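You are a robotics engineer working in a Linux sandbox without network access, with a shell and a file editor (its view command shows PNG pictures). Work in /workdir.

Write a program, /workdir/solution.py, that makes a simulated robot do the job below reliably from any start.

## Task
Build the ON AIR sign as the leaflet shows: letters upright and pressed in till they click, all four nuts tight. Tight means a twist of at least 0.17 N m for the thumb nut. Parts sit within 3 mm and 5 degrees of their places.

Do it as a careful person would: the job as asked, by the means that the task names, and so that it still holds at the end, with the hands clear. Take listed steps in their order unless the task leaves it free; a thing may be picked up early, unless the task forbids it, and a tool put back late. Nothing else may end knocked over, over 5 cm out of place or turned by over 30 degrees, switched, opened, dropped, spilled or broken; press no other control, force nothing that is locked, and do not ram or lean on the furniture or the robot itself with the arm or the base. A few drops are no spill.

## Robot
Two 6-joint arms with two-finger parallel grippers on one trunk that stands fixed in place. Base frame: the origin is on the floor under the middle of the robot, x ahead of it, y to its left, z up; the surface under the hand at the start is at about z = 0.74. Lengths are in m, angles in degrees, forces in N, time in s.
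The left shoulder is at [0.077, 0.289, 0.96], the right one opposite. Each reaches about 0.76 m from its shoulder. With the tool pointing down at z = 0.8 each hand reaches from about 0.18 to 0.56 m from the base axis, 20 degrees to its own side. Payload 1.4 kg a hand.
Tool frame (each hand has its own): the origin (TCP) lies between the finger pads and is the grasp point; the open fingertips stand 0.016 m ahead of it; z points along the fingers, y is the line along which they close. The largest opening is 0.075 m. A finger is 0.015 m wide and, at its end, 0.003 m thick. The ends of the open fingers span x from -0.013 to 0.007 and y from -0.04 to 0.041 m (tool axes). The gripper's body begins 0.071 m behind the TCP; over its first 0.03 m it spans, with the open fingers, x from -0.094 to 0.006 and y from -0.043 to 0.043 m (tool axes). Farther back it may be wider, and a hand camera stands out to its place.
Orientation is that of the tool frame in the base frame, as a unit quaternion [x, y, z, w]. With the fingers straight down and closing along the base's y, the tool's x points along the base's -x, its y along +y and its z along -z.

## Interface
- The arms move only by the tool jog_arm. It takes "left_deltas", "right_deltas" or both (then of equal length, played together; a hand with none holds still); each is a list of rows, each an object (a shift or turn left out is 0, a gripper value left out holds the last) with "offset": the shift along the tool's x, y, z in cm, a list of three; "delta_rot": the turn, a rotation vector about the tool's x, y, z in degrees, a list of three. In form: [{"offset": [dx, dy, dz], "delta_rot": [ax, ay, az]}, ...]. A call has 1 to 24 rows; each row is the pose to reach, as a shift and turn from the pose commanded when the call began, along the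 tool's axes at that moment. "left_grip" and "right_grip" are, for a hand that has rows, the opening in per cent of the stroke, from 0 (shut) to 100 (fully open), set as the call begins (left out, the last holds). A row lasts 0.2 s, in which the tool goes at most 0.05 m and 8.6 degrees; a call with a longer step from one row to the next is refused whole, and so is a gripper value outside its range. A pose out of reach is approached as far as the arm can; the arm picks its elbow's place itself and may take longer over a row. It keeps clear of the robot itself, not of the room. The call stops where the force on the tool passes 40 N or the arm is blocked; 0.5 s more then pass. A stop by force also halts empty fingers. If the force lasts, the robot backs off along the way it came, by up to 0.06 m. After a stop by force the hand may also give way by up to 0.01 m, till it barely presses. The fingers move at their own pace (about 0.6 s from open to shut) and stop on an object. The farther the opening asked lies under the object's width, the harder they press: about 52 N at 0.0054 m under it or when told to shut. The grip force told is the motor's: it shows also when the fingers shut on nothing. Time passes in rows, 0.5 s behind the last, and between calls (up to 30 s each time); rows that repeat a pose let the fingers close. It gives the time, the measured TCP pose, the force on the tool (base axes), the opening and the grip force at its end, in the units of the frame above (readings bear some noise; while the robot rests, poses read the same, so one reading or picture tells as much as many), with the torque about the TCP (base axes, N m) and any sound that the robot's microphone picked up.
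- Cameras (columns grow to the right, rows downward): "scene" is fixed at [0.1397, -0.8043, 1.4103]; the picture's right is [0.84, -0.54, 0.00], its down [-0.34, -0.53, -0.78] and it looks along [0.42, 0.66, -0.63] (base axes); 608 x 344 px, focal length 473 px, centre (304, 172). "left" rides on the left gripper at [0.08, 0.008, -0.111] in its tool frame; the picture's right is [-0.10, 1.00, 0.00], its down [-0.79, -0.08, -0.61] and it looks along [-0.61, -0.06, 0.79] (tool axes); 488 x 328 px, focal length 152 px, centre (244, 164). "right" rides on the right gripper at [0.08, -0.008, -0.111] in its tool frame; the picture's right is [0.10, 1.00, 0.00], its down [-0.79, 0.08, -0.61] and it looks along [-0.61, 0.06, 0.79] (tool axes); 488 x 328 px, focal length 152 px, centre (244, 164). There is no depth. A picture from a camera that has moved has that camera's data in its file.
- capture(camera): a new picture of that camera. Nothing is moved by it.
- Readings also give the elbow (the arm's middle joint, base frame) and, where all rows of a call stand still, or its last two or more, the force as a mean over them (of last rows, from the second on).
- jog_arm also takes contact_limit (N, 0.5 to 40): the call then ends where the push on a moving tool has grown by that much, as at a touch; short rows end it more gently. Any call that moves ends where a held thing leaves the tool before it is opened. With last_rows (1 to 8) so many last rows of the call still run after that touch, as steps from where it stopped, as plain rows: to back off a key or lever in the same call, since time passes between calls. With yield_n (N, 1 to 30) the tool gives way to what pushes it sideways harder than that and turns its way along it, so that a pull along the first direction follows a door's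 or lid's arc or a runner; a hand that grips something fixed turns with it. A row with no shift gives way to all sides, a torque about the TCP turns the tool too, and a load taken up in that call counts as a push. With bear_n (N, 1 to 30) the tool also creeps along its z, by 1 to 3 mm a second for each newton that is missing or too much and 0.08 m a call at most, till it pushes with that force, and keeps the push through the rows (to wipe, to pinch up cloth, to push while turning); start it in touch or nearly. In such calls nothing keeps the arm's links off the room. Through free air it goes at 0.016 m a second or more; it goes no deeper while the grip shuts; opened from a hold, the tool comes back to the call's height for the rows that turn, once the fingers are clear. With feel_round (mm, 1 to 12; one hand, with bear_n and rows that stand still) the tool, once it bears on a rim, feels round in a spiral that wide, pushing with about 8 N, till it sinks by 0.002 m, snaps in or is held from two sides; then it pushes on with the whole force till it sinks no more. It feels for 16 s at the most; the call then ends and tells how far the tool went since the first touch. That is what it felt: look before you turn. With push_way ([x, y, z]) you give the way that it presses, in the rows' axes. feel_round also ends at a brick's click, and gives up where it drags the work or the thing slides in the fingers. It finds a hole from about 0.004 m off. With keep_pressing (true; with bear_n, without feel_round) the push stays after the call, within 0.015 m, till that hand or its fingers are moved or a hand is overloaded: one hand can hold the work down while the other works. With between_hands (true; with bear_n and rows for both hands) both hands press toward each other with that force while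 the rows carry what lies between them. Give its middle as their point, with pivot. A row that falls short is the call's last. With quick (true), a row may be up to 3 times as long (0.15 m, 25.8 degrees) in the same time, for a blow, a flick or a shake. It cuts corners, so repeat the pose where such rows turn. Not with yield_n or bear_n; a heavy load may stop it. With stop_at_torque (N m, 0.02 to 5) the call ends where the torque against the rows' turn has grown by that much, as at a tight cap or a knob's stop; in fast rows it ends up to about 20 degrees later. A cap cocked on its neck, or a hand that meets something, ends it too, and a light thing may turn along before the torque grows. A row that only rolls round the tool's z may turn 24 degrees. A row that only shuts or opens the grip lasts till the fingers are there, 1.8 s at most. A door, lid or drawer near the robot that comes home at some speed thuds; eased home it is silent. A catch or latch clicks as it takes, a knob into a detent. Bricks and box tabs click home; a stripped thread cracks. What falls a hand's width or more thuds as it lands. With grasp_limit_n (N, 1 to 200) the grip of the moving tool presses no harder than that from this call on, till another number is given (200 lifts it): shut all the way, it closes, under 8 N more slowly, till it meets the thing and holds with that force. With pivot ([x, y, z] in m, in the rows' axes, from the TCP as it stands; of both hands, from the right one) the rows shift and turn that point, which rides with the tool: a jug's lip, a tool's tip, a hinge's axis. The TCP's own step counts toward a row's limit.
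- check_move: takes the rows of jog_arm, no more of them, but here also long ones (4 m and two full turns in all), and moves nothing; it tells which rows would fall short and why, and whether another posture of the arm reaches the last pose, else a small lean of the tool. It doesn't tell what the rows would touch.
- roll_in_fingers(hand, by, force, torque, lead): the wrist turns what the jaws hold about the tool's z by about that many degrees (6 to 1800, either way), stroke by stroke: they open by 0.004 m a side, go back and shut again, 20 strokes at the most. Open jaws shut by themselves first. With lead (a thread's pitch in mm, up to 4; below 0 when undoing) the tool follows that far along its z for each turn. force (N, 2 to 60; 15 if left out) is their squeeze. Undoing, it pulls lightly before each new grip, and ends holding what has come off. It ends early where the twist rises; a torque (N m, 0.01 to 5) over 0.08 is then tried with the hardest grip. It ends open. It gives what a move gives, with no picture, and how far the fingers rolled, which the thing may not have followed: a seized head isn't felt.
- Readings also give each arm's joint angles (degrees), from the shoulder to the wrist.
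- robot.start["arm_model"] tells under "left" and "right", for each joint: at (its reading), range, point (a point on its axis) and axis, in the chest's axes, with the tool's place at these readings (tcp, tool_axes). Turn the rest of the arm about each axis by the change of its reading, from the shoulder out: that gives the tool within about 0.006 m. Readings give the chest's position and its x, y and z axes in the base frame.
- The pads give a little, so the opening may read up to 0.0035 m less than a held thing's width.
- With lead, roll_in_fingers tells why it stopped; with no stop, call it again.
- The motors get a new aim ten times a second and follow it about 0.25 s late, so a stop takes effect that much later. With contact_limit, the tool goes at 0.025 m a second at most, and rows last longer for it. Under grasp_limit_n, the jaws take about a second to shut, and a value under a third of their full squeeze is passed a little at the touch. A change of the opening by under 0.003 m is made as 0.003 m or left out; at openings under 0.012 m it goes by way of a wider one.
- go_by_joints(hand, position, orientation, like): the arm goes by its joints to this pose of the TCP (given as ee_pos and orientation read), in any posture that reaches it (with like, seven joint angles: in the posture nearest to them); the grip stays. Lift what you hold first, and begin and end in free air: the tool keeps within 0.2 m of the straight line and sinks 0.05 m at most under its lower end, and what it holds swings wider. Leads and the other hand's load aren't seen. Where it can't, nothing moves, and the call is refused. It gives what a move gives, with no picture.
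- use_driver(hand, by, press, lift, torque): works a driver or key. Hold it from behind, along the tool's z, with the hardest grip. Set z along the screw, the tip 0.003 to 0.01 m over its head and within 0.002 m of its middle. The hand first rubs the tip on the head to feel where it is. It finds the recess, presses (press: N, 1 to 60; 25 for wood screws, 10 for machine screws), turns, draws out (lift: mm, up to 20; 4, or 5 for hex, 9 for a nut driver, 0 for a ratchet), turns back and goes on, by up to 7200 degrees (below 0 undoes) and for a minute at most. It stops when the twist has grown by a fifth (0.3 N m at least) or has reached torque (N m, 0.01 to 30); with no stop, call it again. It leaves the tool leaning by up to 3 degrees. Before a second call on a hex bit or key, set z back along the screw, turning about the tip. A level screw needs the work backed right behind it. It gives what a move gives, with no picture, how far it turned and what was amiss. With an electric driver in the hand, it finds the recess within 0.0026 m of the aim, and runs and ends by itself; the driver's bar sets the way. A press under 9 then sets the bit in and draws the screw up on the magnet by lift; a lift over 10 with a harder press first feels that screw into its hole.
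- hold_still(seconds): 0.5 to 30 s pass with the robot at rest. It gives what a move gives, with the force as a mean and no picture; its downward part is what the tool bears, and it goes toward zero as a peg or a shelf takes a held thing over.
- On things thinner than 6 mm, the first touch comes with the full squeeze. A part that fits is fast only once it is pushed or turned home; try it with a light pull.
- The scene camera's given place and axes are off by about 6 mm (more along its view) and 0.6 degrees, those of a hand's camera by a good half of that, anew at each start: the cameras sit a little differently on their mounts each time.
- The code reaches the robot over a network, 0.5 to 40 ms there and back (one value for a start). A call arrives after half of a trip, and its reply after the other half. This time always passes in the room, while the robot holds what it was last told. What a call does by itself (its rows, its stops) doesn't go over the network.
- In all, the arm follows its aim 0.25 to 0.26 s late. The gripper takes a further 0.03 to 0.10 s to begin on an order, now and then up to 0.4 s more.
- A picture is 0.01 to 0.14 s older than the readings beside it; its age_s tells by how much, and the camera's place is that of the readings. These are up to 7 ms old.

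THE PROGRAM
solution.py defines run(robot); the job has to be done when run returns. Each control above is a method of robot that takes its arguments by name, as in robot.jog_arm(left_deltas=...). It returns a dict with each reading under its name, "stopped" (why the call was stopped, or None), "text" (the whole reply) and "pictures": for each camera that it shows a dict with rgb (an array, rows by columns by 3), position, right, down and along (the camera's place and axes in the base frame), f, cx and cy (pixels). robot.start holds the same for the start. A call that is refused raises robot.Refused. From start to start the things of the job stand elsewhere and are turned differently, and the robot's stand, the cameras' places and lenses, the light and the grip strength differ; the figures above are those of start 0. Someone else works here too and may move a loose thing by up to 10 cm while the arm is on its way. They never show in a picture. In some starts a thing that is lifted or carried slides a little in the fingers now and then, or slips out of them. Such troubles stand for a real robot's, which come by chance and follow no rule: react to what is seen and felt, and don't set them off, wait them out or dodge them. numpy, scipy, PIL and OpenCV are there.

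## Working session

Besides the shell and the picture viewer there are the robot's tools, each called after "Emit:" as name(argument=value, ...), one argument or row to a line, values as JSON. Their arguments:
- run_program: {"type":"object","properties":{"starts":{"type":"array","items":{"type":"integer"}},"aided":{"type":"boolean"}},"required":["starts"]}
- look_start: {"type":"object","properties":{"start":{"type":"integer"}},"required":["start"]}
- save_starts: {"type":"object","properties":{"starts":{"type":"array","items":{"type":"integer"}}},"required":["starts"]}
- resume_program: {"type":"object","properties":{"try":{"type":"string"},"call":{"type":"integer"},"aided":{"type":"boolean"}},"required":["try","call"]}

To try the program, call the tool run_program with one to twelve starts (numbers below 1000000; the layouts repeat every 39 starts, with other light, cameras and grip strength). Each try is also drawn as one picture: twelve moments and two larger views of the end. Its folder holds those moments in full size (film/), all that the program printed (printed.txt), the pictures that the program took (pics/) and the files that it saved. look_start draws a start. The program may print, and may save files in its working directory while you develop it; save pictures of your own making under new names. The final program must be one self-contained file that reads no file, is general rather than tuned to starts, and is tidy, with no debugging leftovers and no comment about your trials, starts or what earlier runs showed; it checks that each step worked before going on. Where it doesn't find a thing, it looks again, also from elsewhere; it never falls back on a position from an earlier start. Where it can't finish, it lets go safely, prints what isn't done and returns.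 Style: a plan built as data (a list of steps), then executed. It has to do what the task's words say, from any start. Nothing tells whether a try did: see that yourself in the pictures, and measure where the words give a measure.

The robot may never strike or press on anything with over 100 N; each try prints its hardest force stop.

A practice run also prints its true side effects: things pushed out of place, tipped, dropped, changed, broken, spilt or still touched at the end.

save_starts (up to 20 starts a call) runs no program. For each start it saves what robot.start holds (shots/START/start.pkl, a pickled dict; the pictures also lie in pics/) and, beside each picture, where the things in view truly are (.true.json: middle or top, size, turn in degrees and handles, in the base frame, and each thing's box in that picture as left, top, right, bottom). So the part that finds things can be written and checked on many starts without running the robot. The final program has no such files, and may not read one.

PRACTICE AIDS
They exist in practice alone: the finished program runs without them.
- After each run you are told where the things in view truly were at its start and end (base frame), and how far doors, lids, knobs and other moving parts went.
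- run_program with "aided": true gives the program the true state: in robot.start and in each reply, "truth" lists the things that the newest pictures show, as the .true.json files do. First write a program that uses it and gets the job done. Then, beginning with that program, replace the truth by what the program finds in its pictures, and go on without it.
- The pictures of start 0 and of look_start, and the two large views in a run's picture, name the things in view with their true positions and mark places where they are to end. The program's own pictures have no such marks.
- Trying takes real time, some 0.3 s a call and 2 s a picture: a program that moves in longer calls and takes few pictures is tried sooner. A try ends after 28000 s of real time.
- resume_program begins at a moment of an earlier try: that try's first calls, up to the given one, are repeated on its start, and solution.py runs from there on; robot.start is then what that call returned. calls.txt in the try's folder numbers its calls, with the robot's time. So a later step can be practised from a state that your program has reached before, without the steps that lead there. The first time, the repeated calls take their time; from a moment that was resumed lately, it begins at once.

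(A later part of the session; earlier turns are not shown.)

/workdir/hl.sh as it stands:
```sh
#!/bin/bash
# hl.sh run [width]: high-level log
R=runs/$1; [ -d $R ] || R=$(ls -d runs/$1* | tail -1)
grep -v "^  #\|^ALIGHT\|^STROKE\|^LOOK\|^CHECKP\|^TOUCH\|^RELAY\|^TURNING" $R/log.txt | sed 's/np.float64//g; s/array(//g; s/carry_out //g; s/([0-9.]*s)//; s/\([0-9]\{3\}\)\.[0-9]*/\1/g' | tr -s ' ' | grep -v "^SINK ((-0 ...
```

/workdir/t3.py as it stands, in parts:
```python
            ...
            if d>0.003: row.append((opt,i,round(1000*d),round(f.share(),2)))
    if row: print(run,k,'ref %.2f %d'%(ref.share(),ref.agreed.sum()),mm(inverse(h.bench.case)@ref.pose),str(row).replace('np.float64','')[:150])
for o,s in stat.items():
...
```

Emit:
run_program(
  starts=[210,211,213,214,215,216,218,219,221,226,227,228],
)

```text
start 210: the program ran to its end; ended at 1927 s after 990 calls; force stops 0; side effects: none; picture: runs/089_start210/film.png
truly, at the start (base frame, m): sign case middle [0.42, -0.046, 0.768], turned -92.0 degrees; spacer sleeve middle [0.391, -0.383, 0.75], turned -162.0 degrees; spacer sleeve middle [0.456, -0.361, 0.75], turned -90.0 degrees; spacer sleeve middle [0.568, -0.231, 0.75], turned -179.0 degrees; spacer sleeve middle [0.528, -0.285, 0.75], turned 19.0 degrees; clear cover middle [0.546, 0.01, 0.802], turned -102.0 degrees; red letter tile middle [0.385, 0.354, 0.749], turned 69.0 degrees; orange letter tile middle [0.657, 0.22, 0.749], turned 161.0 degrees; yellow letter tile middle [0.266, 0.304, 0.749], turned 77.0 degrees; green letter tile middle [0.521, 0.236, 0.749], turned -118.0 degrees; blue letter tile middle [0.292, 0.167, 0.749], turned -124.0 degrees; thumb nut middle [0.492, -0.45, 0.747], turned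 101.0 degrees; thumb nut middle [0.226, -0.01, 0.747], turned 16.0 degrees; thumb nut middle [0.43, -0.306, 0.747], turned 11.0 degrees; thumb nut middle [0.259, -0.085, 0.747], turned 167.0 degrees; cover stand middle [0.546, 0.01, 0.752], turned -102.0 degrees
truly, at the end (base frame, m): sign case middle [0.421, -0.046, 0.768], turned -92.0 degrees; spacer sleeve middle [0.391, 0.117, 0.771], turned -92.0 degrees; spacer sleeve middle [0.45, -0.209, 0.771], turned -90.0 degrees; spacer sleeve middle [0.462, 0.114, 0.771], turned -54.0 degrees; spacer sleeve middle [0.379, -0.207, 0.771], turned -12.0 degrees; clear cover middle [0.42, -0.047, 0.783], turned -92.0 degrees; red letter tile middle [0.425, 0.07, 0.766], turned 88.0 degrees; orange letter tile middle [0.423, 0.018, 0.766], turned 88.0 degrees; yellow letter tile middle [0.421, -0.058, 0.766], turned -92.0 degrees; green letter tile middle [0.419, -0.11, 0.766], turned 88.0 degrees; blue letter tile middle [0.417, -0.162, 0.766], turned -93.0 degrees; thumb nut middle [0.379, -0.207, 0.793], turned 107.0 degrees; thumb nut middle [0.391, 0.117, 0.793], turned 40.0 degrees; thumb nut middle [0.451, -0.209, 0.793], turned 8.0 degrees; thumb nut middle [0.463, 0.114, 0.793], turned -170.0 degrees
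The sign is built.

start 211: the program ran to its end; ended at 1810 s after 898 calls; force stops 0; side effects: none; picture: runs/089_start211/film.png
truly, at the start (base frame, m): sign case middle [0.417, 0.02, 0.768], turned -89.0 degrees; spacer sleeve middle [0.307, -0.068, 0.75], turned 22.0 degrees; spacer sleeve middle [0.424, -0.21, 0.75], turned -70.0 degrees; spacer sleeve middle [0.28, 0.065, 0.75], turned -4.0 degrees; spacer sleeve middle [0.482, -0.275, 0.75], turned -22.0 degrees; clear cover middle [0.547, -0.012, 0.802], turned -77.0 degrees; red letter tile middle [0.275, 0.246, 0.749], turned -8.0 degrees; orange letter tile middle [0.472, 0.256, 0.749], turned -85.0 degrees; yellow letter tile middle [0.269, 0.454, 0.749], turned 24.0 degrees; green letter tile middle [0.429, 0.357, 0.749], turned 172.0 degrees; blue letter tile middle [0.635, 0.211, 0.749], turned 168.0 degrees; thumb nut middle [0.271, -0.017, 0.747], turned -49.0 degrees; thumb nut middle [0.399, -0.275, 0.747], turned 142.0 degrees; thumb nut middle [0.286, -0.155, 0.747], turned 23.0 degrees; thumb nut middle [0.285, -0.239, 0.747], turned 165.0 degrees; cover stand middle [0.547, -0.012, 0.752], turned -77.0 degrees
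truly, at the end (base frame, m): sign case middle [0.416, 0.021, 0.768], turned -89.0 degrees; spacer sleeve middle [0.45, 0.184, 0.771], turned -20.0 degrees; spacer sleeve middle [0.453, -0.14, 0.771], turned -68.0 degrees; spacer sleeve middle [0.379, 0.183, 0.771], turned 25.0 degrees; spacer sleeve middle [0.382, -0.142, 0.771], turned -7.0 degrees; clear cover middle [0.415, 0.022, 0.783], turned -89.0 degrees; red letter tile middle [0.415, 0.137, 0.766], turned -89.0 degrees; orange letter tile middle [0.415, 0.085, 0.766], turned 91.0 degrees; yellow letter tile middle [0.416, 0.009, 0.766], turned -89.0 degrees; green letter tile middle [0.417, -0.043, 0.766], turned 91.0 degrees; blue letter tile middle [0.417, -0.095, 0.766], turned -89.0 degrees; thumb nut middle [0.45, 0.183, 0.793], turned -19.0 degrees; thumb nut middle [0.382, -0.142, 0.793], turned 159.0 degrees; thumb nut middle [0.378, 0.182, 0.793], turned -56.0 degrees; thumb nut middle [0.454, -0.141, 0.793], turned 162.0 degrees
The sign is built.

start 213: the program ran to its end; ended at 1975 s after 1019 calls; force stops 0; side effects: none; picture: runs/089_start213/film.png
truly, at the start (base frame, m): sign case middle [0.403, -0.046, 0.768], turned -85.0 degrees; spacer sleeve middle [0.47, -0.409, 0.75], turned 101.0 degrees; spacer sleeve middle [0.258, -0.129, 0.75], turned -125.0 degrees; spacer sleeve middle [0.25, -0.2, 0.75], turned 36.0 degrees; spacer sleeve middle [0.379, -0.512, 0.75], turned -75.0 degrees; clear cover middle [0.551, -0.085, 0.802], turned -86.0 degrees; red letter tile middle [0.28, 0.194, 0.749], turned 18.0 degrees; orange letter tile middle [0.267, -0.007, 0.749], turned 45.0 degrees; yellow letter tile middle [0.554, 0.178, 0.749], turned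 -79.0 degrees; green letter tile middle [0.294, 0.286, 0.749], turned 162.0 degrees; blue letter tile middle [0.52, 0.288, 0.749], turned 55.0 degrees; thumb nut middle [0.62, -0.117, 0.747], turned -129.0 degrees; thumb nut middle [0.362, -0.361, 0.747], turned -33.0 degrees; thumb nut middle [0.208, -0.102, 0.747], turned 124.0 degrees; thumb nut middle [0.563, -0.375, 0.747], turned 142.0 degrees; cover stand middle [0.551, -0.085, 0.752], turned -86.0 degrees
truly, at the end (base frame, m): sign case middle [0.403, -0.046, 0.768], turned -85.0 degrees; spacer sleeve middle [0.355, 0.112, 0.771], turned -93.0 degrees; spacer sleeve middle [0.427, 0.118, 0.771], turned -31.0 degrees; spacer sleeve middle [0.38, -0.211, 0.771], turned -4.0 degrees; spacer sleeve middle [0.452, -0.204, 0.771], turned 27.0 degrees; clear cover middle [0.404, -0.046, 0.783], turned -86.0 degrees; red letter tile middle [0.394, 0.07, 0.766], turned 95.0 degrees; orange letter tile middle [0.398, 0.018, 0.766], turned 95.0 degrees; yellow letter tile middle [0.404, -0.058, 0.766], turned -85.0 degrees; green letter tile middle [0.409, -0.11, 0.766], turned 95.0 degrees; blue letter tile middle [0.413, -0.162, 0.766], turned -85.0 degrees; thumb nut middle [0.38, -0.21, 0.793], turned -157.0 degrees; thumb nut middle [0.355, 0.113, 0.793], turned -93.0 degrees; thumb nut middle [0.427, 0.118, 0.793], turned 51.0 degrees; thumb nut middle [0.452, -0.205, 0.793], turned -98.0 degrees
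The sign is built.

start 214: the program ran to its end; ended at 1857 s after 951 calls; force stops 0; side effects: none; picture: runs/089_start214/film.png
truly, at the start (base frame, m): sign case middle [0.461, 0.057, 0.768], turned -92.0 degrees; spacer sleeve middle [0.322, 0.107, 0.75], turned -117.0 degrees; spacer sleeve middle [0.331, -0.155, 0.75], turned 105.0 degrees; spacer sleeve middle [0.387, -0.165, 0.75], turned -85.0 degrees; spacer sleeve middle [0.271, 0.085, 0.75], turned -54.0 degrees; clear cover middle [0.594, 0.004, 0.802], turned -97.0 degrees; red letter tile middle [0.443, 0.444, 0.749], turned -36.0 degrees; orange letter tile middle [0.531, 0.293, 0.749], turned 6.0 degrees; yellow letter tile middle [0.316, 0.315, 0.749], turned 156.0 degrees; green letter tile middle [0.542, 0.468, 0.749], turned -163.0 degrees; blue letter tile middle [0.313, 0.194, 0.749], turned -96.0 degrees; thumb nut middle [0.485, -0.206, 0.747], turned 144.0 degrees; thumb nut middle [0.673, -0.116, 0.747], turned 101.0 degrees; thumb nut middle [0.49, -0.289, 0.747], turned 77.0 degrees; thumb nut middle [0.504, -0.159, 0.747], turned 83.0 degrees; cover stand middle [0.594, 0.004, 0.752], turned -97.0 degrees
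truly, at the end (base frame, m): sign case middle [0.461, 0.057, 0.768], turned -92.0 degrees; spacer sleeve middle [0.432, 0.22, 0.771], turned -71.0 degrees; spacer sleeve middle [0.491, -0.106, 0.771], turned 161.0 degrees; spacer sleeve middle [0.419, -0.103, 0.771], turned -88.0 degrees; spacer sleeve middle [0.505, 0.218, 0.771], turned -11.0 degrees; clear cover middle [0.463, 0.056, 0.783], turned -92.0 degrees; red letter tile middle [0.466, 0.173, 0.766], turned -92.0 degrees; orange letter tile middle [0.464, 0.121, 0.766], turned -93.0 degrees; yellow letter tile middle [0.461, 0.045, 0.766], turned -92.0 degrees; green letter tile middle [0.459, -0.007, 0.766], turned 88.0 degrees; blue letter tile middle [0.457, -0.059, 0.766], turned -92.0 degrees; thumb nut middle [0.419, -0.103, 0.793], turned 141.0 degrees; thumb nut middle [0.504, 0.218, 0.793], turned 165.0 degrees; thumb nut middle [0.491, -0.106, 0.793], turned 18.0 degrees; thumb nut middle [0.432, 0.221, 0.793], turned -130.0 degrees
The sign is built.

start 215: the program ran to its end; ended at 2261 s after 1215 calls; force stops 0; side effects: none; picture: runs/089_start215/film.png
truly, at the start (base frame, m): sign case middle [0.497, -0.075, 0.768], turned -83.0 degrees; spacer sleeve middle [0.527, -0.38, 0.75], turned 138.0 degrees; spacer sleeve middle [0.698, -0.27, 0.75], turned 166.0 degrees; spacer sleeve middle [0.374, -0.361, 0.75], turned 39.0 degrees; spacer sleeve middle [0.355, -0.223, 0.75], turned 167.0 degrees; clear cover middle [0.657, -0.044, 0.802], turned -94.0 degrees; red letter tile middle [0.354, 0.308, 0.749], turned -169.0 degrees; orange letter tile middle [0.348, -0.031, 0.749], turned 148.0 degrees; yellow letter tile middle [0.614, 0.334, 0.749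], turned 147.0 degrees; green letter tile middle [0.442, 0.222, 0.749], turned 84.0 degrees; blue letter tile middle [0.352, 0.128, 0.749], turned 30.0 degrees; thumb nut middle [0.432, -0.352, 0.747], turned 108.0 degrees; thumb nut middle [0.44, -0.46, 0.747], turned -140.0 degrees; thumb nut middle [0.386, -0.309, 0.747], turned -15.0 degrees; thumb nut middle [0.528, -0.43, 0.747], turned 142.0 degrees
truly, at the end (base frame, m): sign case middle [0.495, -0.077, 0.768], turned -85.0 degrees; spacer sleeve middle [0.474, -0.242, 0.771], turned 160.0 degrees; spacer sleeve middle [0.444, 0.082, 0.771], turned -13.0 degrees; spacer sleeve middle [0.515, 0.088, 0.771], turned -31.0 degrees; clear cover middle [0.496, -0.077, 0.783], turned -85.0 degrees; red letter tile middle [0.484, 0.039, 0.766], turned 95.0 degrees; orange letter tile middle [0.489, -0.013, 0.766], turned 96.0 degrees; yellow letter tile middle [0.496, -0.089, 0.766], turned -85.0 degrees; green letter tile middle [0.501, -0.14, 0.766], turned 95.0 degrees; blue letter tile middle [0.506, -0.192, 0.766], turned -85.0 degrees; thumb nut middle [0.443, 0.081, 0.793], turned 52.0 degrees; thumb nut middle [0.546, -0.235, 0.793], turned 134.0 degrees; thumb nut middle [0.515, 0.088, 0.793], turned 112.0 degrees; thumb nut middle [0.474, -0.241, 0.793], turned -136.0 degrees
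Setback (tighten a nut on stud 1): the fingers do not come round the nut
The sign is built.

start 216: the program ran to its end; ended at 2138 s after 1145 calls; force stops 0; side effects: none; picture: runs/089_start216/film.png
truly, at the start (base frame, m): sign case middle [0.525, 0.054, 0.768], turned -90.0 degrees; spacer sleeve middle [0.524, -0.168, 0.75], turned 24.0 degrees; spacer sleeve middle [0.35, -0.171, 0.75], turned 48.0 degrees; spacer sleeve middle [0.668, -0.238, 0.75], turned 23.0 degrees; spacer sleeve middle [0.384, -0.024, 0.75], turned 43.0 degrees; clear cover middle [0.653, 0.049, 0.802], turned -75.0 degrees; red letter tile middle [0.418, 0.438, 0.749], turned -31.0 degrees; orange letter tile middle [0.638, 0.359, 0.749], turned 158.0 degrees; yellow letter tile middle [0.407, 0.089, 0.749], turned -62.0 degrees; green letter tile middle [0.52, 0.337, 0.749], turned 53.0 degrees; blue letter tile middle [0.386, 0.241, 0.749], turned 142.0 degrees; thumb nut middle [0.521, -0.219, 0.747], turned -156.0 degrees; thumb nut middle [0.434, -0.29, 0.747], turned -105.0 degrees; thumb nut middle [0.422, -0.1, 0.747], turned 88.0 degrees; thumb nut middle [0.515, -0.286, 0.747], turned -61.0 degrees; cover stand middle [0.653, 0.049, 0.752], turned -75.0 degrees
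truly, at the end (base frame, m): sign case middle [0.524, 0.054, 0.768], turned -90.0 degrees; spacer sleeve middle [0.56, -0.108, 0.771], turned -53.0 degrees; spacer sleeve middle [0.488, 0.216, 0.771], turned 96.0 degrees; spacer sleeve middle [0.488, -0.108, 0.771], turned 38.0 degrees; spacer sleeve middle [0.559, 0.216, 0.771], turned -55.0 degrees; clear cover middle [0.525, 0.055, 0.783], turned -90.0 degrees; red letter tile middle [0.524, 0.17, 0.766], turned -90.0 degrees; orange letter tile middle [0.524, 0.118, 0.766], turned -90.0 degrees; yellow letter tile middle [0.524, 0.042, 0.766], turned -90.0 degrees; green letter tile middle [0.524, -0.01, 0.766], turned -90.0 degrees; blue letter tile middle [0.524, -0.062, 0.766], turned -90.0 degrees; thumb nut middle [0.488, 0.216, 0.793], turned -102.0 degrees; thumb nut middle [0.489, -0.108, 0.793], turned -65.0 degrees; thumb nut middle [0.56, 0.216, 0.793], turned 98.0 degrees; thumb nut middle [0.561, -0.108, 0.793], turned -175.0 degrees
The sign is built.

start 218: the program ran to its end; ended at 2166 s after 1083 calls; force stops 0; side effects: none; picture: runs/089_start218/film.png
truly, at the start (base frame, m): sign case middle [0.444, -0.047, 0.768], turned 89.0 degrees; spacer sleeve middle [0.606, -0.377, 0.75], turned 120.0 degrees; spacer sleeve middle [0.34, -0.037, 0.75], turned -2.0 degrees; spacer sleeve middle [0.328, -0.204, 0.75], turned -101.0 degrees; spacer sleeve middle [0.538, -0.354, 0.75], turned -180.0 degrees; clear cover middle [0.604, -0.04, 0.802], turned -85.0 degrees; red letter tile middle [0.285, 0.02, 0.749], turned 79.0 degrees; orange letter tile middle [0.495, 0.186, 0.749], turned -72.0 degrees; yellow letter tile middle [0.535, 0.257, 0.749], turned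 73.0 degrees; green letter tile middle [0.647, 0.197, 0.749], turned 131.0 degrees; blue letter tile middle [0.324, 0.144, 0.749], turned -7.0 degrees; thumb nut middle [0.578, -0.315, 0.747], turned 166.0 degrees; thumb nut middle [0.435, -0.303, 0.747], turned -85.0 degrees; thumb nut middle [0.324, -0.366, 0.747], turned -110.0 degrees; thumb nut middle [0.354, -0.469, 0.747], turned 116.0 degrees; cover stand middle [0.604, -0.04, 0.752], turned -85.0 degrees
truly, at the end (base frame, m): sign case middle [0.444, -0.047, 0.768], turned 89.0 degrees; spacer sleeve middle [0.483, 0.114, 0.771], turned 140.0 degrees; spacer sleeve middle [0.404, -0.209, 0.771], turned -32.0 degrees; spacer sleeve middle [0.476, -0.21, 0.771], turned -101.0 degrees; spacer sleeve middle [0.411, 0.117, 0.771], turned -85.0 degrees; clear cover middle [0.444, -0.047, 0.783], turned -91.0 degrees; red letter tile middle [0.441, -0.163, 0.766], turned 88.0 degrees; orange letter tile middle [0.442, -0.111, 0.766], turned -91.0 degrees; yellow letter tile middle [0.444, -0.035, 0.766], turned 89.0 degrees; green letter tile middle [0.445, 0.017, 0.766], turned 89.0 degrees; blue letter tile middle [0.446, 0.069, 0.766], turned 88.0 degrees; thumb nut middle [0.484, 0.114, 0.793], turned -179.0 degrees; thumb nut middle [0.412, 0.116, 0.793], turned 108.0 degrees; thumb nut middle [0.476, -0.21, 0.793], turned -97.0 degrees; thumb nut middle [0.404, -0.208, 0.793], turned 144.0 degrees
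Setback (tighten a nut on stud 1): the arm was stopped on its way: stopped in row 7 (right hand): the held thing left the tool; the commanded pose is now the measured one
The sign is built.

start 219: the program ran to its end; ended at 2269 s after 1203 calls; force stops 0; side effects: none; picture: runs/089_start219/film.png
truly, at the start (base frame, m): sign case middle [0.318, 0.069, 0.768], turned 73.0 degrees; spacer sleeve middle [0.441, -0.266, 0.75], turned -24.0 degrees; spacer sleeve middle [0.274, -0.433, 0.75], turned 8.0 degrees; spacer sleeve middle [0.367, -0.161, 0.75], turned 85.0 degrees; spacer sleeve middle [0.291, -0.254, 0.75], turned 25.0 degrees; clear cover middle [0.478, 0.006, 0.802], turned -90.0 degrees; red letter tile middle [0.317, 0.34, 0.749], turned 53.0 degrees; orange letter tile middle [0.562, 0.178, 0.749], turned 122.0 degrees; yellow letter tile middle [0.601, 0.279, 0.749], turned 160.0 degrees; green letter tile middle [0.396, 0.331, 0.749], turned 15.0 degrees; blue letter tile middle [0.204, 0.309, 0.749], turned -115.0 degrees; thumb nut middle [0.422, -0.445, 0.747], turned -17.0 degrees; thumb nut middle [0.538, -0.15, 0.747], turned 164.0 degrees; thumb nut middle [0.531, -0.259, 0.747], turned -69.0 degrees; thumb nut middle [0.533, -0.196, 0.747], turned 1.0 degrees; cover stand middle [0.478, 0.006, 0.752], turned -90.0 degrees
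truly, at the end (base frame, m): sign case middle [0.316, 0.071, 0.768], turned 73.0 degrees; spacer sleeve middle [0.303, -0.095, 0.771], turned 28.0 degrees; spacer sleeve middle [0.235, -0.074, 0.771], turned 96.0 degrees; spacer sleeve middle [0.328, 0.236, 0.771], turned 8.0 degrees; spacer sleeve middle [0.396, 0.216, 0.771], turned -144.0 degrees; clear cover middle [0.315, 0.071, 0.783], turned -107.0 degrees; red letter tile middle [0.283, -0.04, 0.766], turned 73.0 degrees; orange letter tile middle [0.298, 0.009, 0.766], turned 73.0 degrees; yellow letter tile middle [0.32, 0.082, 0.766], turned 74.0 degrees; green letter tile middle [0.335, 0.132, 0.766], turned -107.0 degrees; blue letter tile middle [0.35, 0.182, 0.766], turned 73.0 degrees; thumb nut middle [0.235, -0.074, 0.793], turned 54.0 degrees; thumb nut middle [0.328, 0.236, 0.793], turned 2.0 degrees; thumb nut middle [0.304, -0.095, 0.793], turned -4.0 degrees; thumb nut middle [0.397, 0.216, 0.793], turned -165.0 degrees
Setback (press in the letter R): the R does not go onto its place
Setback (tighten a nut on stud 3): the nut is not where it was
The sign is built.

start 221: the program ran to its end; ended at 2244 s after 1215 calls; force stops 0; side effects: none; picture: runs/089_start221/film.png
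truly, at the start (base frame, m): sign case middle [0.505, -0.1, 0.768], turned -90.0 degrees; spacer sleeve middle [0.436, -0.401, 0.75], turned -107.0 degrees; spacer sleeve middle [0.447, -0.483, 0.75], turned 101.0 degrees; spacer sleeve middle [0.479, -0.419, 0.75], turned -76.0 degrees; spacer sleeve middle [0.672, -0.387, 0.75], turned -26.0 degrees; clear cover middle [0.639, -0.072, 0.802], turned -71.0 degrees; red letter tile middle [0.422, 0.285, 0.749], turned 130.0 degrees; orange letter tile middle [0.381, 0.021, 0.749], turned 108.0 degrees; yellow letter tile middle [0.616, 0.301, 0.749], turned 10.0 degrees; green letter tile middle [0.412, 0.197, 0.749], turned -71.0 degrees; blue letter tile middle [0.57, 0.16, 0.749], turned -177.0 degrees; thumb nut middle [0.397, -0.143, 0.747], turned -54.0 degrees; thumb nut middle [0.624, -0.406, 0.747], turned 100.0 degrees; thumb nut middle [0.638, -0.292, 0.747], turned 104.0 degrees; thumb nut middle [0.385, -0.276, 0.747], turned -13.0 degrees; cover stand middle [0.639, -0.072, 0.752], turned -71.0 degrees
truly, at the end (base frame, m): sign case middle [0.505, -0.1, 0.768], turned -90.0 degrees; spacer sleeve middle [0.468, 0.062, 0.771], turned -11.0 degrees; spacer sleeve middle [0.541, -0.262, 0.771], turned -142.0 degrees; spacer sleeve middle [0.541, 0.062, 0.771], turned -67.0 degrees; clear cover middle [0.505, -0.099, 0.783], turned -90.0 degrees; red letter tile middle [0.504, 0.016, 0.766], turned 91.0 degrees; orange letter tile middle [0.504, -0.036, 0.766], turned 90.0 degrees; yellow letter tile middle [0.505, -0.112, 0.766], turned -90.0 degrees; green letter tile middle [0.505, -0.164, 0.766], turned -90.0 degrees; blue letter tile middle [0.505, -0.216, 0.766], turned -90.0 degrees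; thumb nut middle [0.54, 0.062, 0.793], turned -37.0 degrees; thumb nut middle [0.469, -0.262, 0.793], turned 93.0 degrees; thumb nut middle [0.541, -0.262, 0.793], turned 168.0 degrees; thumb nut middle [0.468, 0.062, 0.793], turned -46.0 degrees
Setback (press in the letter O): the O is not where it was
The sign is built.

start 226: the program ran to its end; ended at 1981 s after 1009 calls; force stops 0; side effects: none; picture: runs/089_start226/film.png
truly, at the start (base frame, m): sign case middle [0.35, -0.062, 0.768], turned -87.0 degrees; spacer sleeve middle [0.209, -0.034, 0.75], turned 165.0 degrees; spacer sleeve middle [0.235, -0.103, 0.75], turned -77.0 degrees; spacer sleeve middle [0.513, -0.281, 0.75], turned -4.0 degrees; spacer sleeve middle [0.2, -0.21, 0.75], turned -163.0 degrees; clear cover middle [0.497, -0.041, 0.802], turned -107.0 degrees; red letter tile middle [0.317, 0.339, 0.749], turned -175.0 degrees; orange letter tile middle [0.247, 0.22, 0.749], turned 159.0 degrees; yellow letter tile middle [0.554, 0.212, 0.749], turned 140.0 degrees; green letter tile middle [0.445, 0.244, 0.749], turned 176.0 degrees; blue letter tile middle [0.469, 0.387, 0.749], turned -79.0 degrees; thumb nut middle [0.319, -0.458, 0.747], turned -47.0 degrees; thumb nut middle [0.301, -0.36, 0.747], turned 136.0 degrees; thumb nut middle [0.611, -0.423, 0.747], turned 22.0 degrees; thumb nut middle [0.185, -0.387, 0.747], turned 121.0 degrees; cover stand middle [0.497, -0.041, 0.752], turned -107.0 degrees
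truly, at the end (base frame, m): sign case middle [0.352, -0.062, 0.768], turned -87.0 degrees; spacer sleeve middle [0.396, -0.222, 0.771], turned -133.0 degrees; spacer sleeve middle [0.379, 0.101, 0.771], turned 2.0 degrees; spacer sleeve middle [0.308, 0.098, 0.771], turned 89.0 degrees; spacer sleeve middle [0.324, -0.225, 0.771], turned -116.0 degrees; clear cover middle [0.351, -0.061, 0.783], turned -87.0 degrees; red letter tile middle [0.346, 0.054, 0.766], turned 93.0 degrees; orange letter tile middle [0.349, 0.002, 0.766], turned 93.0 degrees; yellow letter tile middle [0.353, -0.074, 0.766], turned -87.0 degrees; green letter tile middle [0.355, -0.126, 0.766], turned 93.0 degrees; blue letter tile middle [0.358, -0.178, 0.766], turned -87.0 degrees; thumb nut middle [0.38, 0.102, 0.793], turned -93.0 degrees; thumb nut middle [0.308, 0.098, 0.793], turned -114.0 degrees; thumb nut middle [0.324, -0.226, 0.793], turned 35.0 degrees; thumb nut middle [0.396, -0.222, 0.793], turned 139.0 degrees
Setback (press in the letter R): the arm was stopped on its way down
The sign is built.

start 227: the program ran to its end; ended at 2138 s after 1080 calls; force stops 0; side effects: none; picture: runs/089_start227/film.png
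truly, at the start (base frame, m): sign case middle [0.35, -0.12, 0.768], turned -93.0 degrees; spacer sleeve middle [0.255, -0.173, 0.75], turned -95.0 degrees; spacer sleeve middle [0.396, -0.37, 0.75], turned 130.0 degrees; spacer sleeve middle [0.566, -0.27, 0.75], turned -74.0 degrees; spacer sleeve middle [0.194, -0.376, 0.75], turned -47.0 degrees; clear cover middle [0.486, -0.203, 0.802], turned -89.0 degrees; red letter tile middle [0.473, 0.107, 0.749], turned -2.0 degrees; orange letter tile middle [0.566, -0.074, 0.749], turned -159.0 degrees; yellow letter tile middle [0.288, 0.182, 0.749], turned 157.0 degrees; green letter tile middle [0.382, 0.273, 0.749], turned -161.0 degrees; blue letter tile middle [0.226, 0.001, 0.749], turned 174.0 degrees; thumb nut middle [0.192, -0.242, 0.747], turned 66.0 degrees; thumb nut middle [0.242, -0.087, 0.747], turned 5.0 degrees; thumb nut middle [0.358, -0.412, 0.747], turned -85.0 degrees; thumb nut middle [0.308, -0.389, 0.747], turned 103.0 degrees; cover stand middle [0.486, -0.203, 0.752], turned -89.0 degrees
truly, at the end (base frame, m): sign case middle [0.351, -0.119, 0.768], turned -93.0 degrees; spacer sleeve middle [0.394, 0.041, 0.771], turned -38.0 degrees; spacer sleeve middle [0.323, 0.044, 0.771], turned -85.0 degrees; spacer sleeve middle [0.379, -0.282, 0.771], turned -112.0 degrees; spacer sleeve middle [0.308, -0.279, 0.771], turned -27.0 degrees; clear cover middle [0.351, -0.119, 0.783], turned -93.0 degrees; red letter tile middle [0.356, -0.003, 0.766], turned -93.0 degrees; orange letter tile middle [0.354, -0.055, 0.766], turned 87.0 degrees; yellow letter tile middle [0.35, -0.131, 0.766], turned -93.0 degrees; green letter tile middle [0.348, -0.183, 0.766], turned 88.0 degrees; blue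 letter tile middle [0.346, -0.235, 0.766], turned -93.0 degrees; thumb nut middle [0.308, -0.279, 0.793], turned 54.0 degrees; thumb nut middle [0.394, 0.041, 0.793], turned 14.0 degrees; thumb nut middle [0.38, -0.283, 0.793], turned -91.0 degrees; thumb nut middle [0.322, 0.044, 0.793], turned 152.0 degrees; cover stand middle [0.485, -0.203, 0.752], turned -89.0 degrees
Setback (press in the letter N): the N is not where it was
Setback (press in the letter N): no clear way
Setback (press in the letter I): the arm was stopped on its way: stopped in row 11 (left hand): the held thing left the tool; the commanded pose is now the measured one
Setback (press in the letter R): the R is not in the fingers
The sign is built.

start 228: the program ran to its end; ended at 2213 s after 1204 calls; force stops 0; side effects: none; picture: runs/089_start228/film.png
truly, at the start (base frame, m): sign case middle [0.483, 0.013, 0.768], turned -98.0 degrees; spacer sleeve middle [0.641, -0.257, 0.75], turned 41.0 degrees; spacer sleeve middle [0.649, -0.204, 0.75], turned -130.0 degrees; spacer sleeve middle [0.326, -0.131, 0.75], turned -142.0 degrees; spacer sleeve middle [0.563, -0.226, 0.75], turned -167.0 degrees; clear cover middle [0.629, 0.034, 0.802], turned -88.0 degrees; red letter tile middle [0.476, 0.494, 0.749], turned -87.0 degrees; orange letter tile middle [0.634, 0.344, 0.749], turned 121.0 degrees; yellow letter tile middle [0.372, 0.316, 0.749], turned 98.0 degrees; green letter tile middle [0.607, 0.422, 0.749], turned 101.0 degrees; blue letter tile middle [0.542, 0.263, 0.749], turned 103.0 degrees; thumb nut middle [0.325, -0.306, 0.747], turned 155.0 degrees; thumb nut middle [0.534, -0.464, 0.747], turned 67.0 degrees; thumb nut middle [0.507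, -0.24, 0.747], turned -23.0 degrees; thumb nut middle [0.406, -0.414, 0.747], turned 50.0 degrees
truly, at the end (base frame, m): sign case middle [0.483, 0.013, 0.768], turned -98.0 degrees; spacer sleeve middle [0.425, -0.143, 0.771], turned 47.0 degrees; spacer sleeve middle [0.495, -0.153, 0.771], turned -152.0 degrees; spacer sleeve middle [0.541, 0.169, 0.771], turned -104.0 degrees; spacer sleeve middle [0.471, 0.178, 0.771], turned -11.0 degrees; clear cover middle [0.484, 0.014, 0.783], turned -98.0 degrees; red letter tile middle [0.5, 0.128, 0.766], turned -98.0 degrees; orange letter tile middle [0.492, 0.077, 0.766], turned 82.0 degrees; yellow letter tile middle [0.481, 0.001, 0.766], turned -99.0 degrees; green letter tile middle [0.474, -0.05, 0.766], turned 82.0 degrees; blue letter tile middle [0.467, -0.102, 0.766], turned -98.0 degrees; thumb nut middle [0.471, 0.179, 0.793], turned -139.0 degrees; thumb nut middle [0.425, -0.142, 0.793], turned 16.0 degrees; thumb nut middle [0.542, 0.168, 0.793], turned 120.0 degrees; thumb nut middle [0.496, -0.152, 0.793], turned 69.0 degrees
Setback (tighten a nut on stud 1): the fingers do not come round the nut
The sign is built.
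```

```bash
cd /workdir; F='s/np.float64//g; s/array(//g; s/([0-9.]*s)//'; for s in 215 228; do echo == $s; grep -B22 "SETBACK the fingers" runs/089_start$s/log.txt | sed "$F" | cut -c1-130; done; echo == 226;  grep -B9 "SETBACK" runs/089_start226/log.txt | sed "$F" | cut -c1-190
```

```text
== 215
  #577 942.8 jog_ l n=23  [513.5  92.6 806.6] F [-2.7, 1.2, 0.5] w 0.0228 T 0.05 
STROKE 21 20 [0.05] miss [1.85 1.4 ]
  #578 943.7 jog_ l n=1 {'grasp_limit_n': 200, 'left_grip': 48.800000000000004} [513.8  92.7 807.5] F [-2.0, 1.1, -0.21] w 0.0368 
  #579 948.6 jog_ l n=22  [509.3  87.4 809.2] F [0.9, -0.4, -0.9] w 0.0368 T -0.02 
  #580 950.4 jog_ l n=1 {'grasp_limit_n': 20, 'left_grip': 0.0} [509.7  87.1 810.1] F [-0.07, -0.04, -0.39] w 0.0232 T -0.05 
  #581 955.3 jog_ l n=22  [513.6  95.8 808.6] F [-1.2, 1.5, 0.9] w 0.0227 T 0.0 
STROKE 21 20 [0.0] miss [5.16 0.66]
  #582 956.2 jog_ l n=1 {'grasp_limit_n': 200, 'left_grip': 48.800000000000004} [516.   93.8 808.5] F [0.31, 0.14, 0.73] w 0.0367 
  #583 961.2 jog_ l n=22  [511.4  84.1 810. ] F [1.4, -0.2, 0.2] w 0.0367 T -0.02 
  #584 962.3 jog_ l n=3  [512.   87.5 821.8] F [-3.5, 1.3, 0.5] w 0.0367 T -0.02 
  #585 964.2 jog_ l n=7  [512.5  87.8 805.6] F [3.91, -1.35, -0.39] w 0.0367 T 0.01 
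  #586 965.4 jog_ l n=3  [512.3  88.3 825.1] F [-2.1, 0.9, -0.9] w 0.0367 T 0.01 
  #587 967.3 jog_ l n=7  [510.9  87.3 808.7] F [3.12, -1.09, 0.24] w 0.0367 T 0.01 
ALIGHT (True, [1.28, 0.06])) 
  #588 968.9 jog_ l n=1 {'grasp_limit_n': 20, 'left_grip': 0.0} [510.3  87.1 807.9] F [0.62, -0.3, -0.01] w 0.0237 T -0.05 
  #589 973.8 jog_ l n=22  [513.4  93.  806.9] F [1.2, -0.6, 0.3] w 0.0228 T 0.05 
STROKE 21 20 [0.05] miss [2.27 1.07]
  #590 974.7 jog_ l n=1 {'grasp_limit_n': 200, 'left_grip': 48.800000000000004} [513.3  93.8 803.8] F [-0.26, 0.2, -0.14] w 0.0368
  #591 979.7 jog_ l n=22  [508.6  87.6 810.4] F [-0.1, 0.1, 0.4] w 0.0368 T 0.0 
  #592 980.8 jog_ l n=3  [514.   86.5 823.1] F [-2.8, 1.7, -0.7] w 0.0368 T -0.05 
  #593 982.7 jog_ l n=7  [517.5  85.1 822.2] F [2.74, -1.2, 4.41] w 0.0368 T 0.02 
ALIGHT (False, [ 6.97, 13.65])) 
SETBACK the fingers do not come round the nut < run carry_out carry_out fit_nut tighten_nut
== 228
  #580 926.1 jog_ l n=22  [545.1 164.  805.1] F [-0.1, -0.3, -1.6] w 0.0227 T 0.06 
STROKE 21 20 [0.06] miss [0.82 3.1 ]
  #581 927.0 jog_ l n=1 {'grasp_limit_n': 200, 'left_grip': 48.800000000000004} [541.1 164.9 806.1] F [0.05, 0.1, -0.45] w 0.0368 
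  #582 932.2 jog_ l n=22  [536.7 161.  807.6] F [4.3, -0.3, -0.1] w 0.0368 T -0.02 
  #583 933.7 jog_ l n=1 {'grasp_limit_n': 20, 'left_grip': 0.0} [537.5 161.3 807.5] F [0.42, -0.36, -0.17] w 0.0234 T -0.05 
  #584 938.6 jog_ l n=22  [545.2 165.9 807.3] F [3.7, -1.1, 0.7] w 0.0227 T 0.04 
STROKE 21 20 [0.04] miss [2.3  0.95]
  #585 939.5 jog_ l n=1 {'grasp_limit_n': 200, 'left_grip': 48.800000000000004} [544.7 165.6 807. ] F [2.98, -0.47, -0.25] w 0.036
  #586 944.5 jog_ l n=22  [536.5 163.1 806.7] F [1.1, -0.6, -1.3] w 0.0368 T -0.05 
  #587 945.8 jog_ l n=1 {'grasp_limit_n': 20, 'left_grip': 0.0} [537.7 162.1 809.1] F [0.69, -0.27, -0.47] w 0.0235 T -0.04 
  #588 950.7 jog_ l n=22  [544.6 166.3 808.9] F [-0.8, 0.8, -1.3] w 0.0227 T 0.02 
STROKE 21 20 [0.02] miss [2.76 0.67]
  #589 951.6 jog_ l n=1 {'grasp_limit_n': 200, 'left_grip': 48.800000000000004} [544.6 165.8 809.2] F [0.43, 0.18, -0.77] w 0.0366
  #590 956.5 jog_ l n=22  [539.  160.5 808.9] F [2.8, -0.8, 0.1] w 0.0366 T -0.03 
  #591 958.0 jog_ l n=1 {'grasp_limit_n': 20, 'left_grip': 0.0} [537.6 161.  808.3] F [1.53, -0.25, -0.05] w 0.0235 T -0.01 
  #592 963.0 jog_ l n=22  [544.4 167.2 808.3] F [-0.5, 0.6, 0.4] w 0.0227 T 0.02 
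STROKE 21 20 [0.02] miss [3.66 0.1 ]
  #593 963.9 jog_ l n=1 {'grasp_limit_n': 200, 'left_grip': 48.800000000000004} [544.2 166.7 808.7] F [0.64, -0.2, -0.69] w 0.0366
  #594 968.8 jog_ l n=22  [537.5 159.2 808.1] F [3.6, -0.9, -0.5] w 0.0366 T -0.03 
  #595 969.9 jog_ l n=3  [543.1 162.  827.9] F [-2.5, 1.2, 0.6] w 0.0366 T 0.03 
  #596 972.2 jog_ l n=9  [545.8 161.6 824. ] F [2.82, -1.02, 5.57] w 0.0368 T 0.03 
ALIGHT (False, [ 7.19, 15.65])) 
SETBACK the fingers do not come round the nut < run carry_out carry_out fit_nut tighten_nut
== 226
  #239 capture 45
LOOK held R [-3.02  0.06 24.01] in case [-442.    143.35    0.12] lean 1.1 
TAKE ('left', 'R', -10, [472.  , 389.61, 740.46]), 'lean 0') 
PICK ('left', 'R', -10, 0.052, [-0.72, -0.06,  0.76,  0.62, -0.72,  0.07])) 
  #240 398.8 jog_ l n=23  [228.5  29.4 786. ] F [-0.7, -1.1, 0.1] w 0.0511 T 0.03 
  #241 capture 46
LOOK case [-0.07  0.3   0.02 -0.05] held R [-2.19  0.08 24.31] in case [-106.76 -114.67   18.84] lean 0.8 
  #242 400.1 jog_ l n=3  [232.4  29.1 787.3] F [-1.5, 0.7, -0.2] w 0.0511 T 0.0 
  #243 402.5 jog_ l n=6  [232.8  25.7 776.6] F [0.81, -0.11, 4.31] w 0.0381 T -0.01 stopped in row 6 (left hand): the held thing left the tool; the commanded pose is now the measured one
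SETBACK the arm was stopped on its way down < g touch g alight go
```

```bash
cd /workdir && F='s/np.float64//g; s/array(//g; s/([0-9.]*s)//'; echo == 219; awk '/STEP 5 /,/STEP 6 /' runs/089_start219/log.txt | grep "^TOUCH\|^PICK\|^LOWER\|SETBACK\|^TAKE" | sed "$F" | cut -c1-100; echo == 227; ./hl.sh 089_start227 150 | awk '/STEP 2 /,/STEP 6 /' | grep -v "^DRAG_WAY"
```

```text
== 219
TOUCH left None h 4.0 toolxy [ 2.63 -1.24] yaw -0.0 rock 0.8 elbow 144 
TAKE ('left', 'R', -10, [217.99, 309.99, 743.3 ]), 'lean 0') 
PICK ('left', 'R', -10, 0.042, [0.  , 2.72, 0.42, 0.  , 0.  , 0.  ])) 
TOUCH left R h 3.0 toolxy [-0.09  0.68] yaw 0.2 rock 0.8 elbow 123 
TOUCH left None h 2.6 toolxy [-0.05 -0.55] yaw -0.1 rock 0.8 elbow 123 
TAKE ('left', 'R', -10, [239.65, 120.81, 742.04]), 'lean 0') 
PICK ('left', 'R', -10, 0.052, [-0.56, -0.17,  1.24, -0.43, -1.2 ,  0.74])) 
TOUCH left R h 0.8 toolxy [1.17 2.96] yaw -0.1 rock 0.5 elbow 112 
TOUCH left R h 0.3 toolxy [1.76 0.35] yaw -0.1 rock 0.5 elbow 116 
TOUCH left R h -2.0 toolxy [0.6  0.22] yaw -0.4 rock 0.5 elbow 116 
TOUCH left R h -0.4 toolxy [-0.35  0.95] yaw -0.1 rock 0.5 elbow 115 
TOUCH left R h -0.8 toolxy [0.27 1.6 ] yaw -0.2 rock 0.5 elbow 116 
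TOUCH left R h -2.1 toolxy [0.67 0.89] yaw -0.4 rock 0.5 elbow 116 
TOUCH left R h -1.0 toolxy [0.13 0.64] yaw 0.1 rock 0.5 elbow 116 
TOUCH left R h -0.5 toolxy [-0.3  -0.35] yaw 0.2 rock 0.5 elbow 116 
TOUCH left R h -1.3 toolxy [-1.2   0.79] yaw -0.1 rock 0.5 elbow 116 
TOUCH left R h -2.0 toolxy [-1.27  1.26] yaw -0.3 rock 0.5 elbow 116 
TOUCH left R h -2.1 toolxy [0.3  0.92] yaw -0.1 rock 0.5 elbow 115 
TOUCH left R h -0.2 toolxy [0.19 0.31] yaw 0.1 rock 0.5 elbow 116 
TOUCH left R h -0.5 toolxy [-0.31  0.35] yaw -0.0 rock 0.5 elbow 116 
TOUCH left R h -0.6 toolxy [-0.11  0.3 ] yaw 0.1 rock 0.5 elbow 116 
TOUCH left R h -1.2 toolxy [-0.87  1.19] yaw -0.1 rock 0.5 elbow 116 
TOUCH left R h -1.1 toolxy [-0.07  0.42] yaw -0.3 rock 0.5 elbow 115 
TOUCH left R h -1.8 toolxy [-1.18  1.13] yaw -0.3 rock 0.5 elbow 116 
TOUCH left R h -0.2 toolxy [0.39 0.9 ] yaw -0.0 rock 0.5 elbow 116 
TOUCH left R h -0.1 toolxy [-0.06  0.13] yaw -0.1 rock 0.5 elbow 115 
TOUCH left R h -0.1 toolxy [0.08 0.69] yaw 0.1 rock 0.5 elbow 116 
TOUCH left R h -0.9 toolxy [-0.53  0.63] yaw 0.1 rock 0.5 elbow 115 
TOUCH left R h -0.5 toolxy [ 0.36 -0.54] yaw -0.2 rock 0.5 elbow 116 
TOUCH left R h -0.1 toolxy [-0.11  0.56] yaw -0.3 rock 0.5 elbow 115 
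TOUCH left R h -0.1 toolxy [0.54 0.24] yaw -0.1 rock 0.5 elbow 116 
TOUCH left R h -0.8 toolxy [-0.49  0.79] yaw 0.2 rock 0.5 elbow 116 
SETBACK the R does not go onto its place < carry_out carry_out fit_letter g lower
TOUCH left R h 0.3 toolxy [0.61 0.34] yaw -0.1 rock 0.8 elbow 135 
TOUCH left None h 4.1 toolxy [-0.44  2.01] yaw 0.0 rock 0.5 elbow 152 
TAKE ('left', 'R', 0, [259.64, 197.99, 743.16]), 'lean 0') 
PICK ('left', 'R', 0, 0.052, [ 1.56,  0.09,  0.11, -0.77,  2.18,  0.24])) 
TOUCH left R h 2.3 toolxy [-1.52  1.43] yaw -0.1 rock 0.2 elbow 120 
TOUCH left R h -1.1 toolxy [-0.99 -1.04] yaw -0.0 rock 0.2 elbow 119 
TOUCH left R h -3.9 toolxy [-0.14 -0.91] yaw 0.2 rock 0.2 elbow 119 
LOWER [-1.24 -0.74  2.03 -0.42  0.23 -0.23] 
TOUCH left None h -0.2 toolxy [-1.29 -0.14] yaw 0.1 rock 0.5 elbow 107 
== 227
=====STEP 2 press in the letter N cpu 50 real 349 sim 167
SETBACK the N is not where it was < fit_letter fetch g pick find
RECOVERED [('A', [299, 184], 4), ('R', [237, 3], 7), ('sleeve', [410, -368], 1), ('I', [393, 276], 4), ('sleeve', [267, -172], 4), ('nut', [254, -86],
TAKE ('right', 'N', -5, [ 563 , -166, 742]), 'lean 0') 
PICK ('right', 'N', -5, 0.042, [0.25, 0.74, 2.11, 0.91, 0.19, 0.15])) 
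SETBACK no clear way < fetch g put_down travel go
PUT_DOWN ([ 580, -179, 749]), 'lean 0', 'tool lean 5') 
RECOVERED [('A', [299, 184], 6), ('R', [236, 4], 5), ('sleeve', [410, -368], 3), ('I', [393, 275], 4), ('sleeve', [267, -172], 4), ('nut', [253, -87],
TAKE ('right', 'N', -5, [ 581, -178, 742]), 'lean 0') 
PICK ('right', 'N', -5, 0.042, [0.15, 2.69, 0.95, 0.53, 0.61, 0.02])) 
PUT_DOWN ([259, 79.08, 749]), 'lean 0', 'tool lean 6') 
TAKE ('right', 'N', -5, [261, 79.9 , 741]), 'lean 0') 
PICK ('right', 'N', -5, 0.052, [-1.43, -0.26, 0.21, -0.64, -0.11, -0.03])) 
LOWER [ 0.18 -0.28 1.1 -0.06 0.22 -0.11] 
=====STEP 3 press in the letter A cpu 99 real 538 sim 419
TAKE ('left', 'A', 17, [298, 185, 742]), 'lean 0') 
PICK ('left', 'A', 17, 0.042, [ 0.2 , -1.4 , 0.96, -0.02, 0.12, 0.19])) 
LOWER [-0.28 -1.2 2.09 -0.3 0.2 -0.04] 
=====STEP 4 press in the letter I cpu 102 real 581 sim 492
TAKE ('left', 'I', 0, [391, 274, 741]), 'lean 0') 
PICK ('left', 'I', 0, 0.052, [-0.16, 0.13, 0.48, -0. , 0.4 , -0.13])) 
SETBACK the arm was stopped on its way: stopped in row 11 (left hand): the held thing left the tool; the commanded pose is now the measured one < fetc
RECOVERED [('R', [237, 4], 7), ('sleeve', [410, -368], 1), ('sleeve', [268, -171], 5), ('nut', [254, -85], 5), ('nut', [375, -409], 2), ('nut', [206, 
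TAKE ('left', 'I', 0, [367, 207, 741]), 'lean 0') 
PICK ('left', 'I', 0, 0.052, [ 2.47, 0.03, 0.42, 0.44, -0.68, -0.15])) 
PUT_DOWN ([261, 79.85, 749]), 'lean 0', 'tool lean 1') 
TAKE ('right', 'I', 0, [261, 79.31, 740]), 'lean 0') 
PICK ('right', 'I', 0, 0.052, [-0.82, 0.02, 0.87, -0.08, -0.54, -0.16])) 
LOWER [-0.06 -0.44 1.08 0.37 0.15 0.18] 
=====STEP 5 press in the letter R cpu 124 real 692 sim 656
SETBACK the R is not in the fingers < g take g look gauge
RECOVERED [('sleeve', [412, -366], 5), ('sleeve', [269, -172], 5), ('nut', [255, -86], 4), ('nut', [374, -411], 3), ('nut', [203, -242], 3), ('sleeve'
TAKE ('right', 'R', -10, [234 , 22.91, 741]), 'lean 0') 
PICK ('right', 'R', -10, 0.052, [ 0.77, -0.08, 0.32, -0.49, -1.22, 0.7 ])) 
LOWER [-1.21 -0.11 1.33 0.16 0.18 0.23] 
=====STEP 6 put a sleeve on stud 1 cpu 142 real 792 sim 800
```

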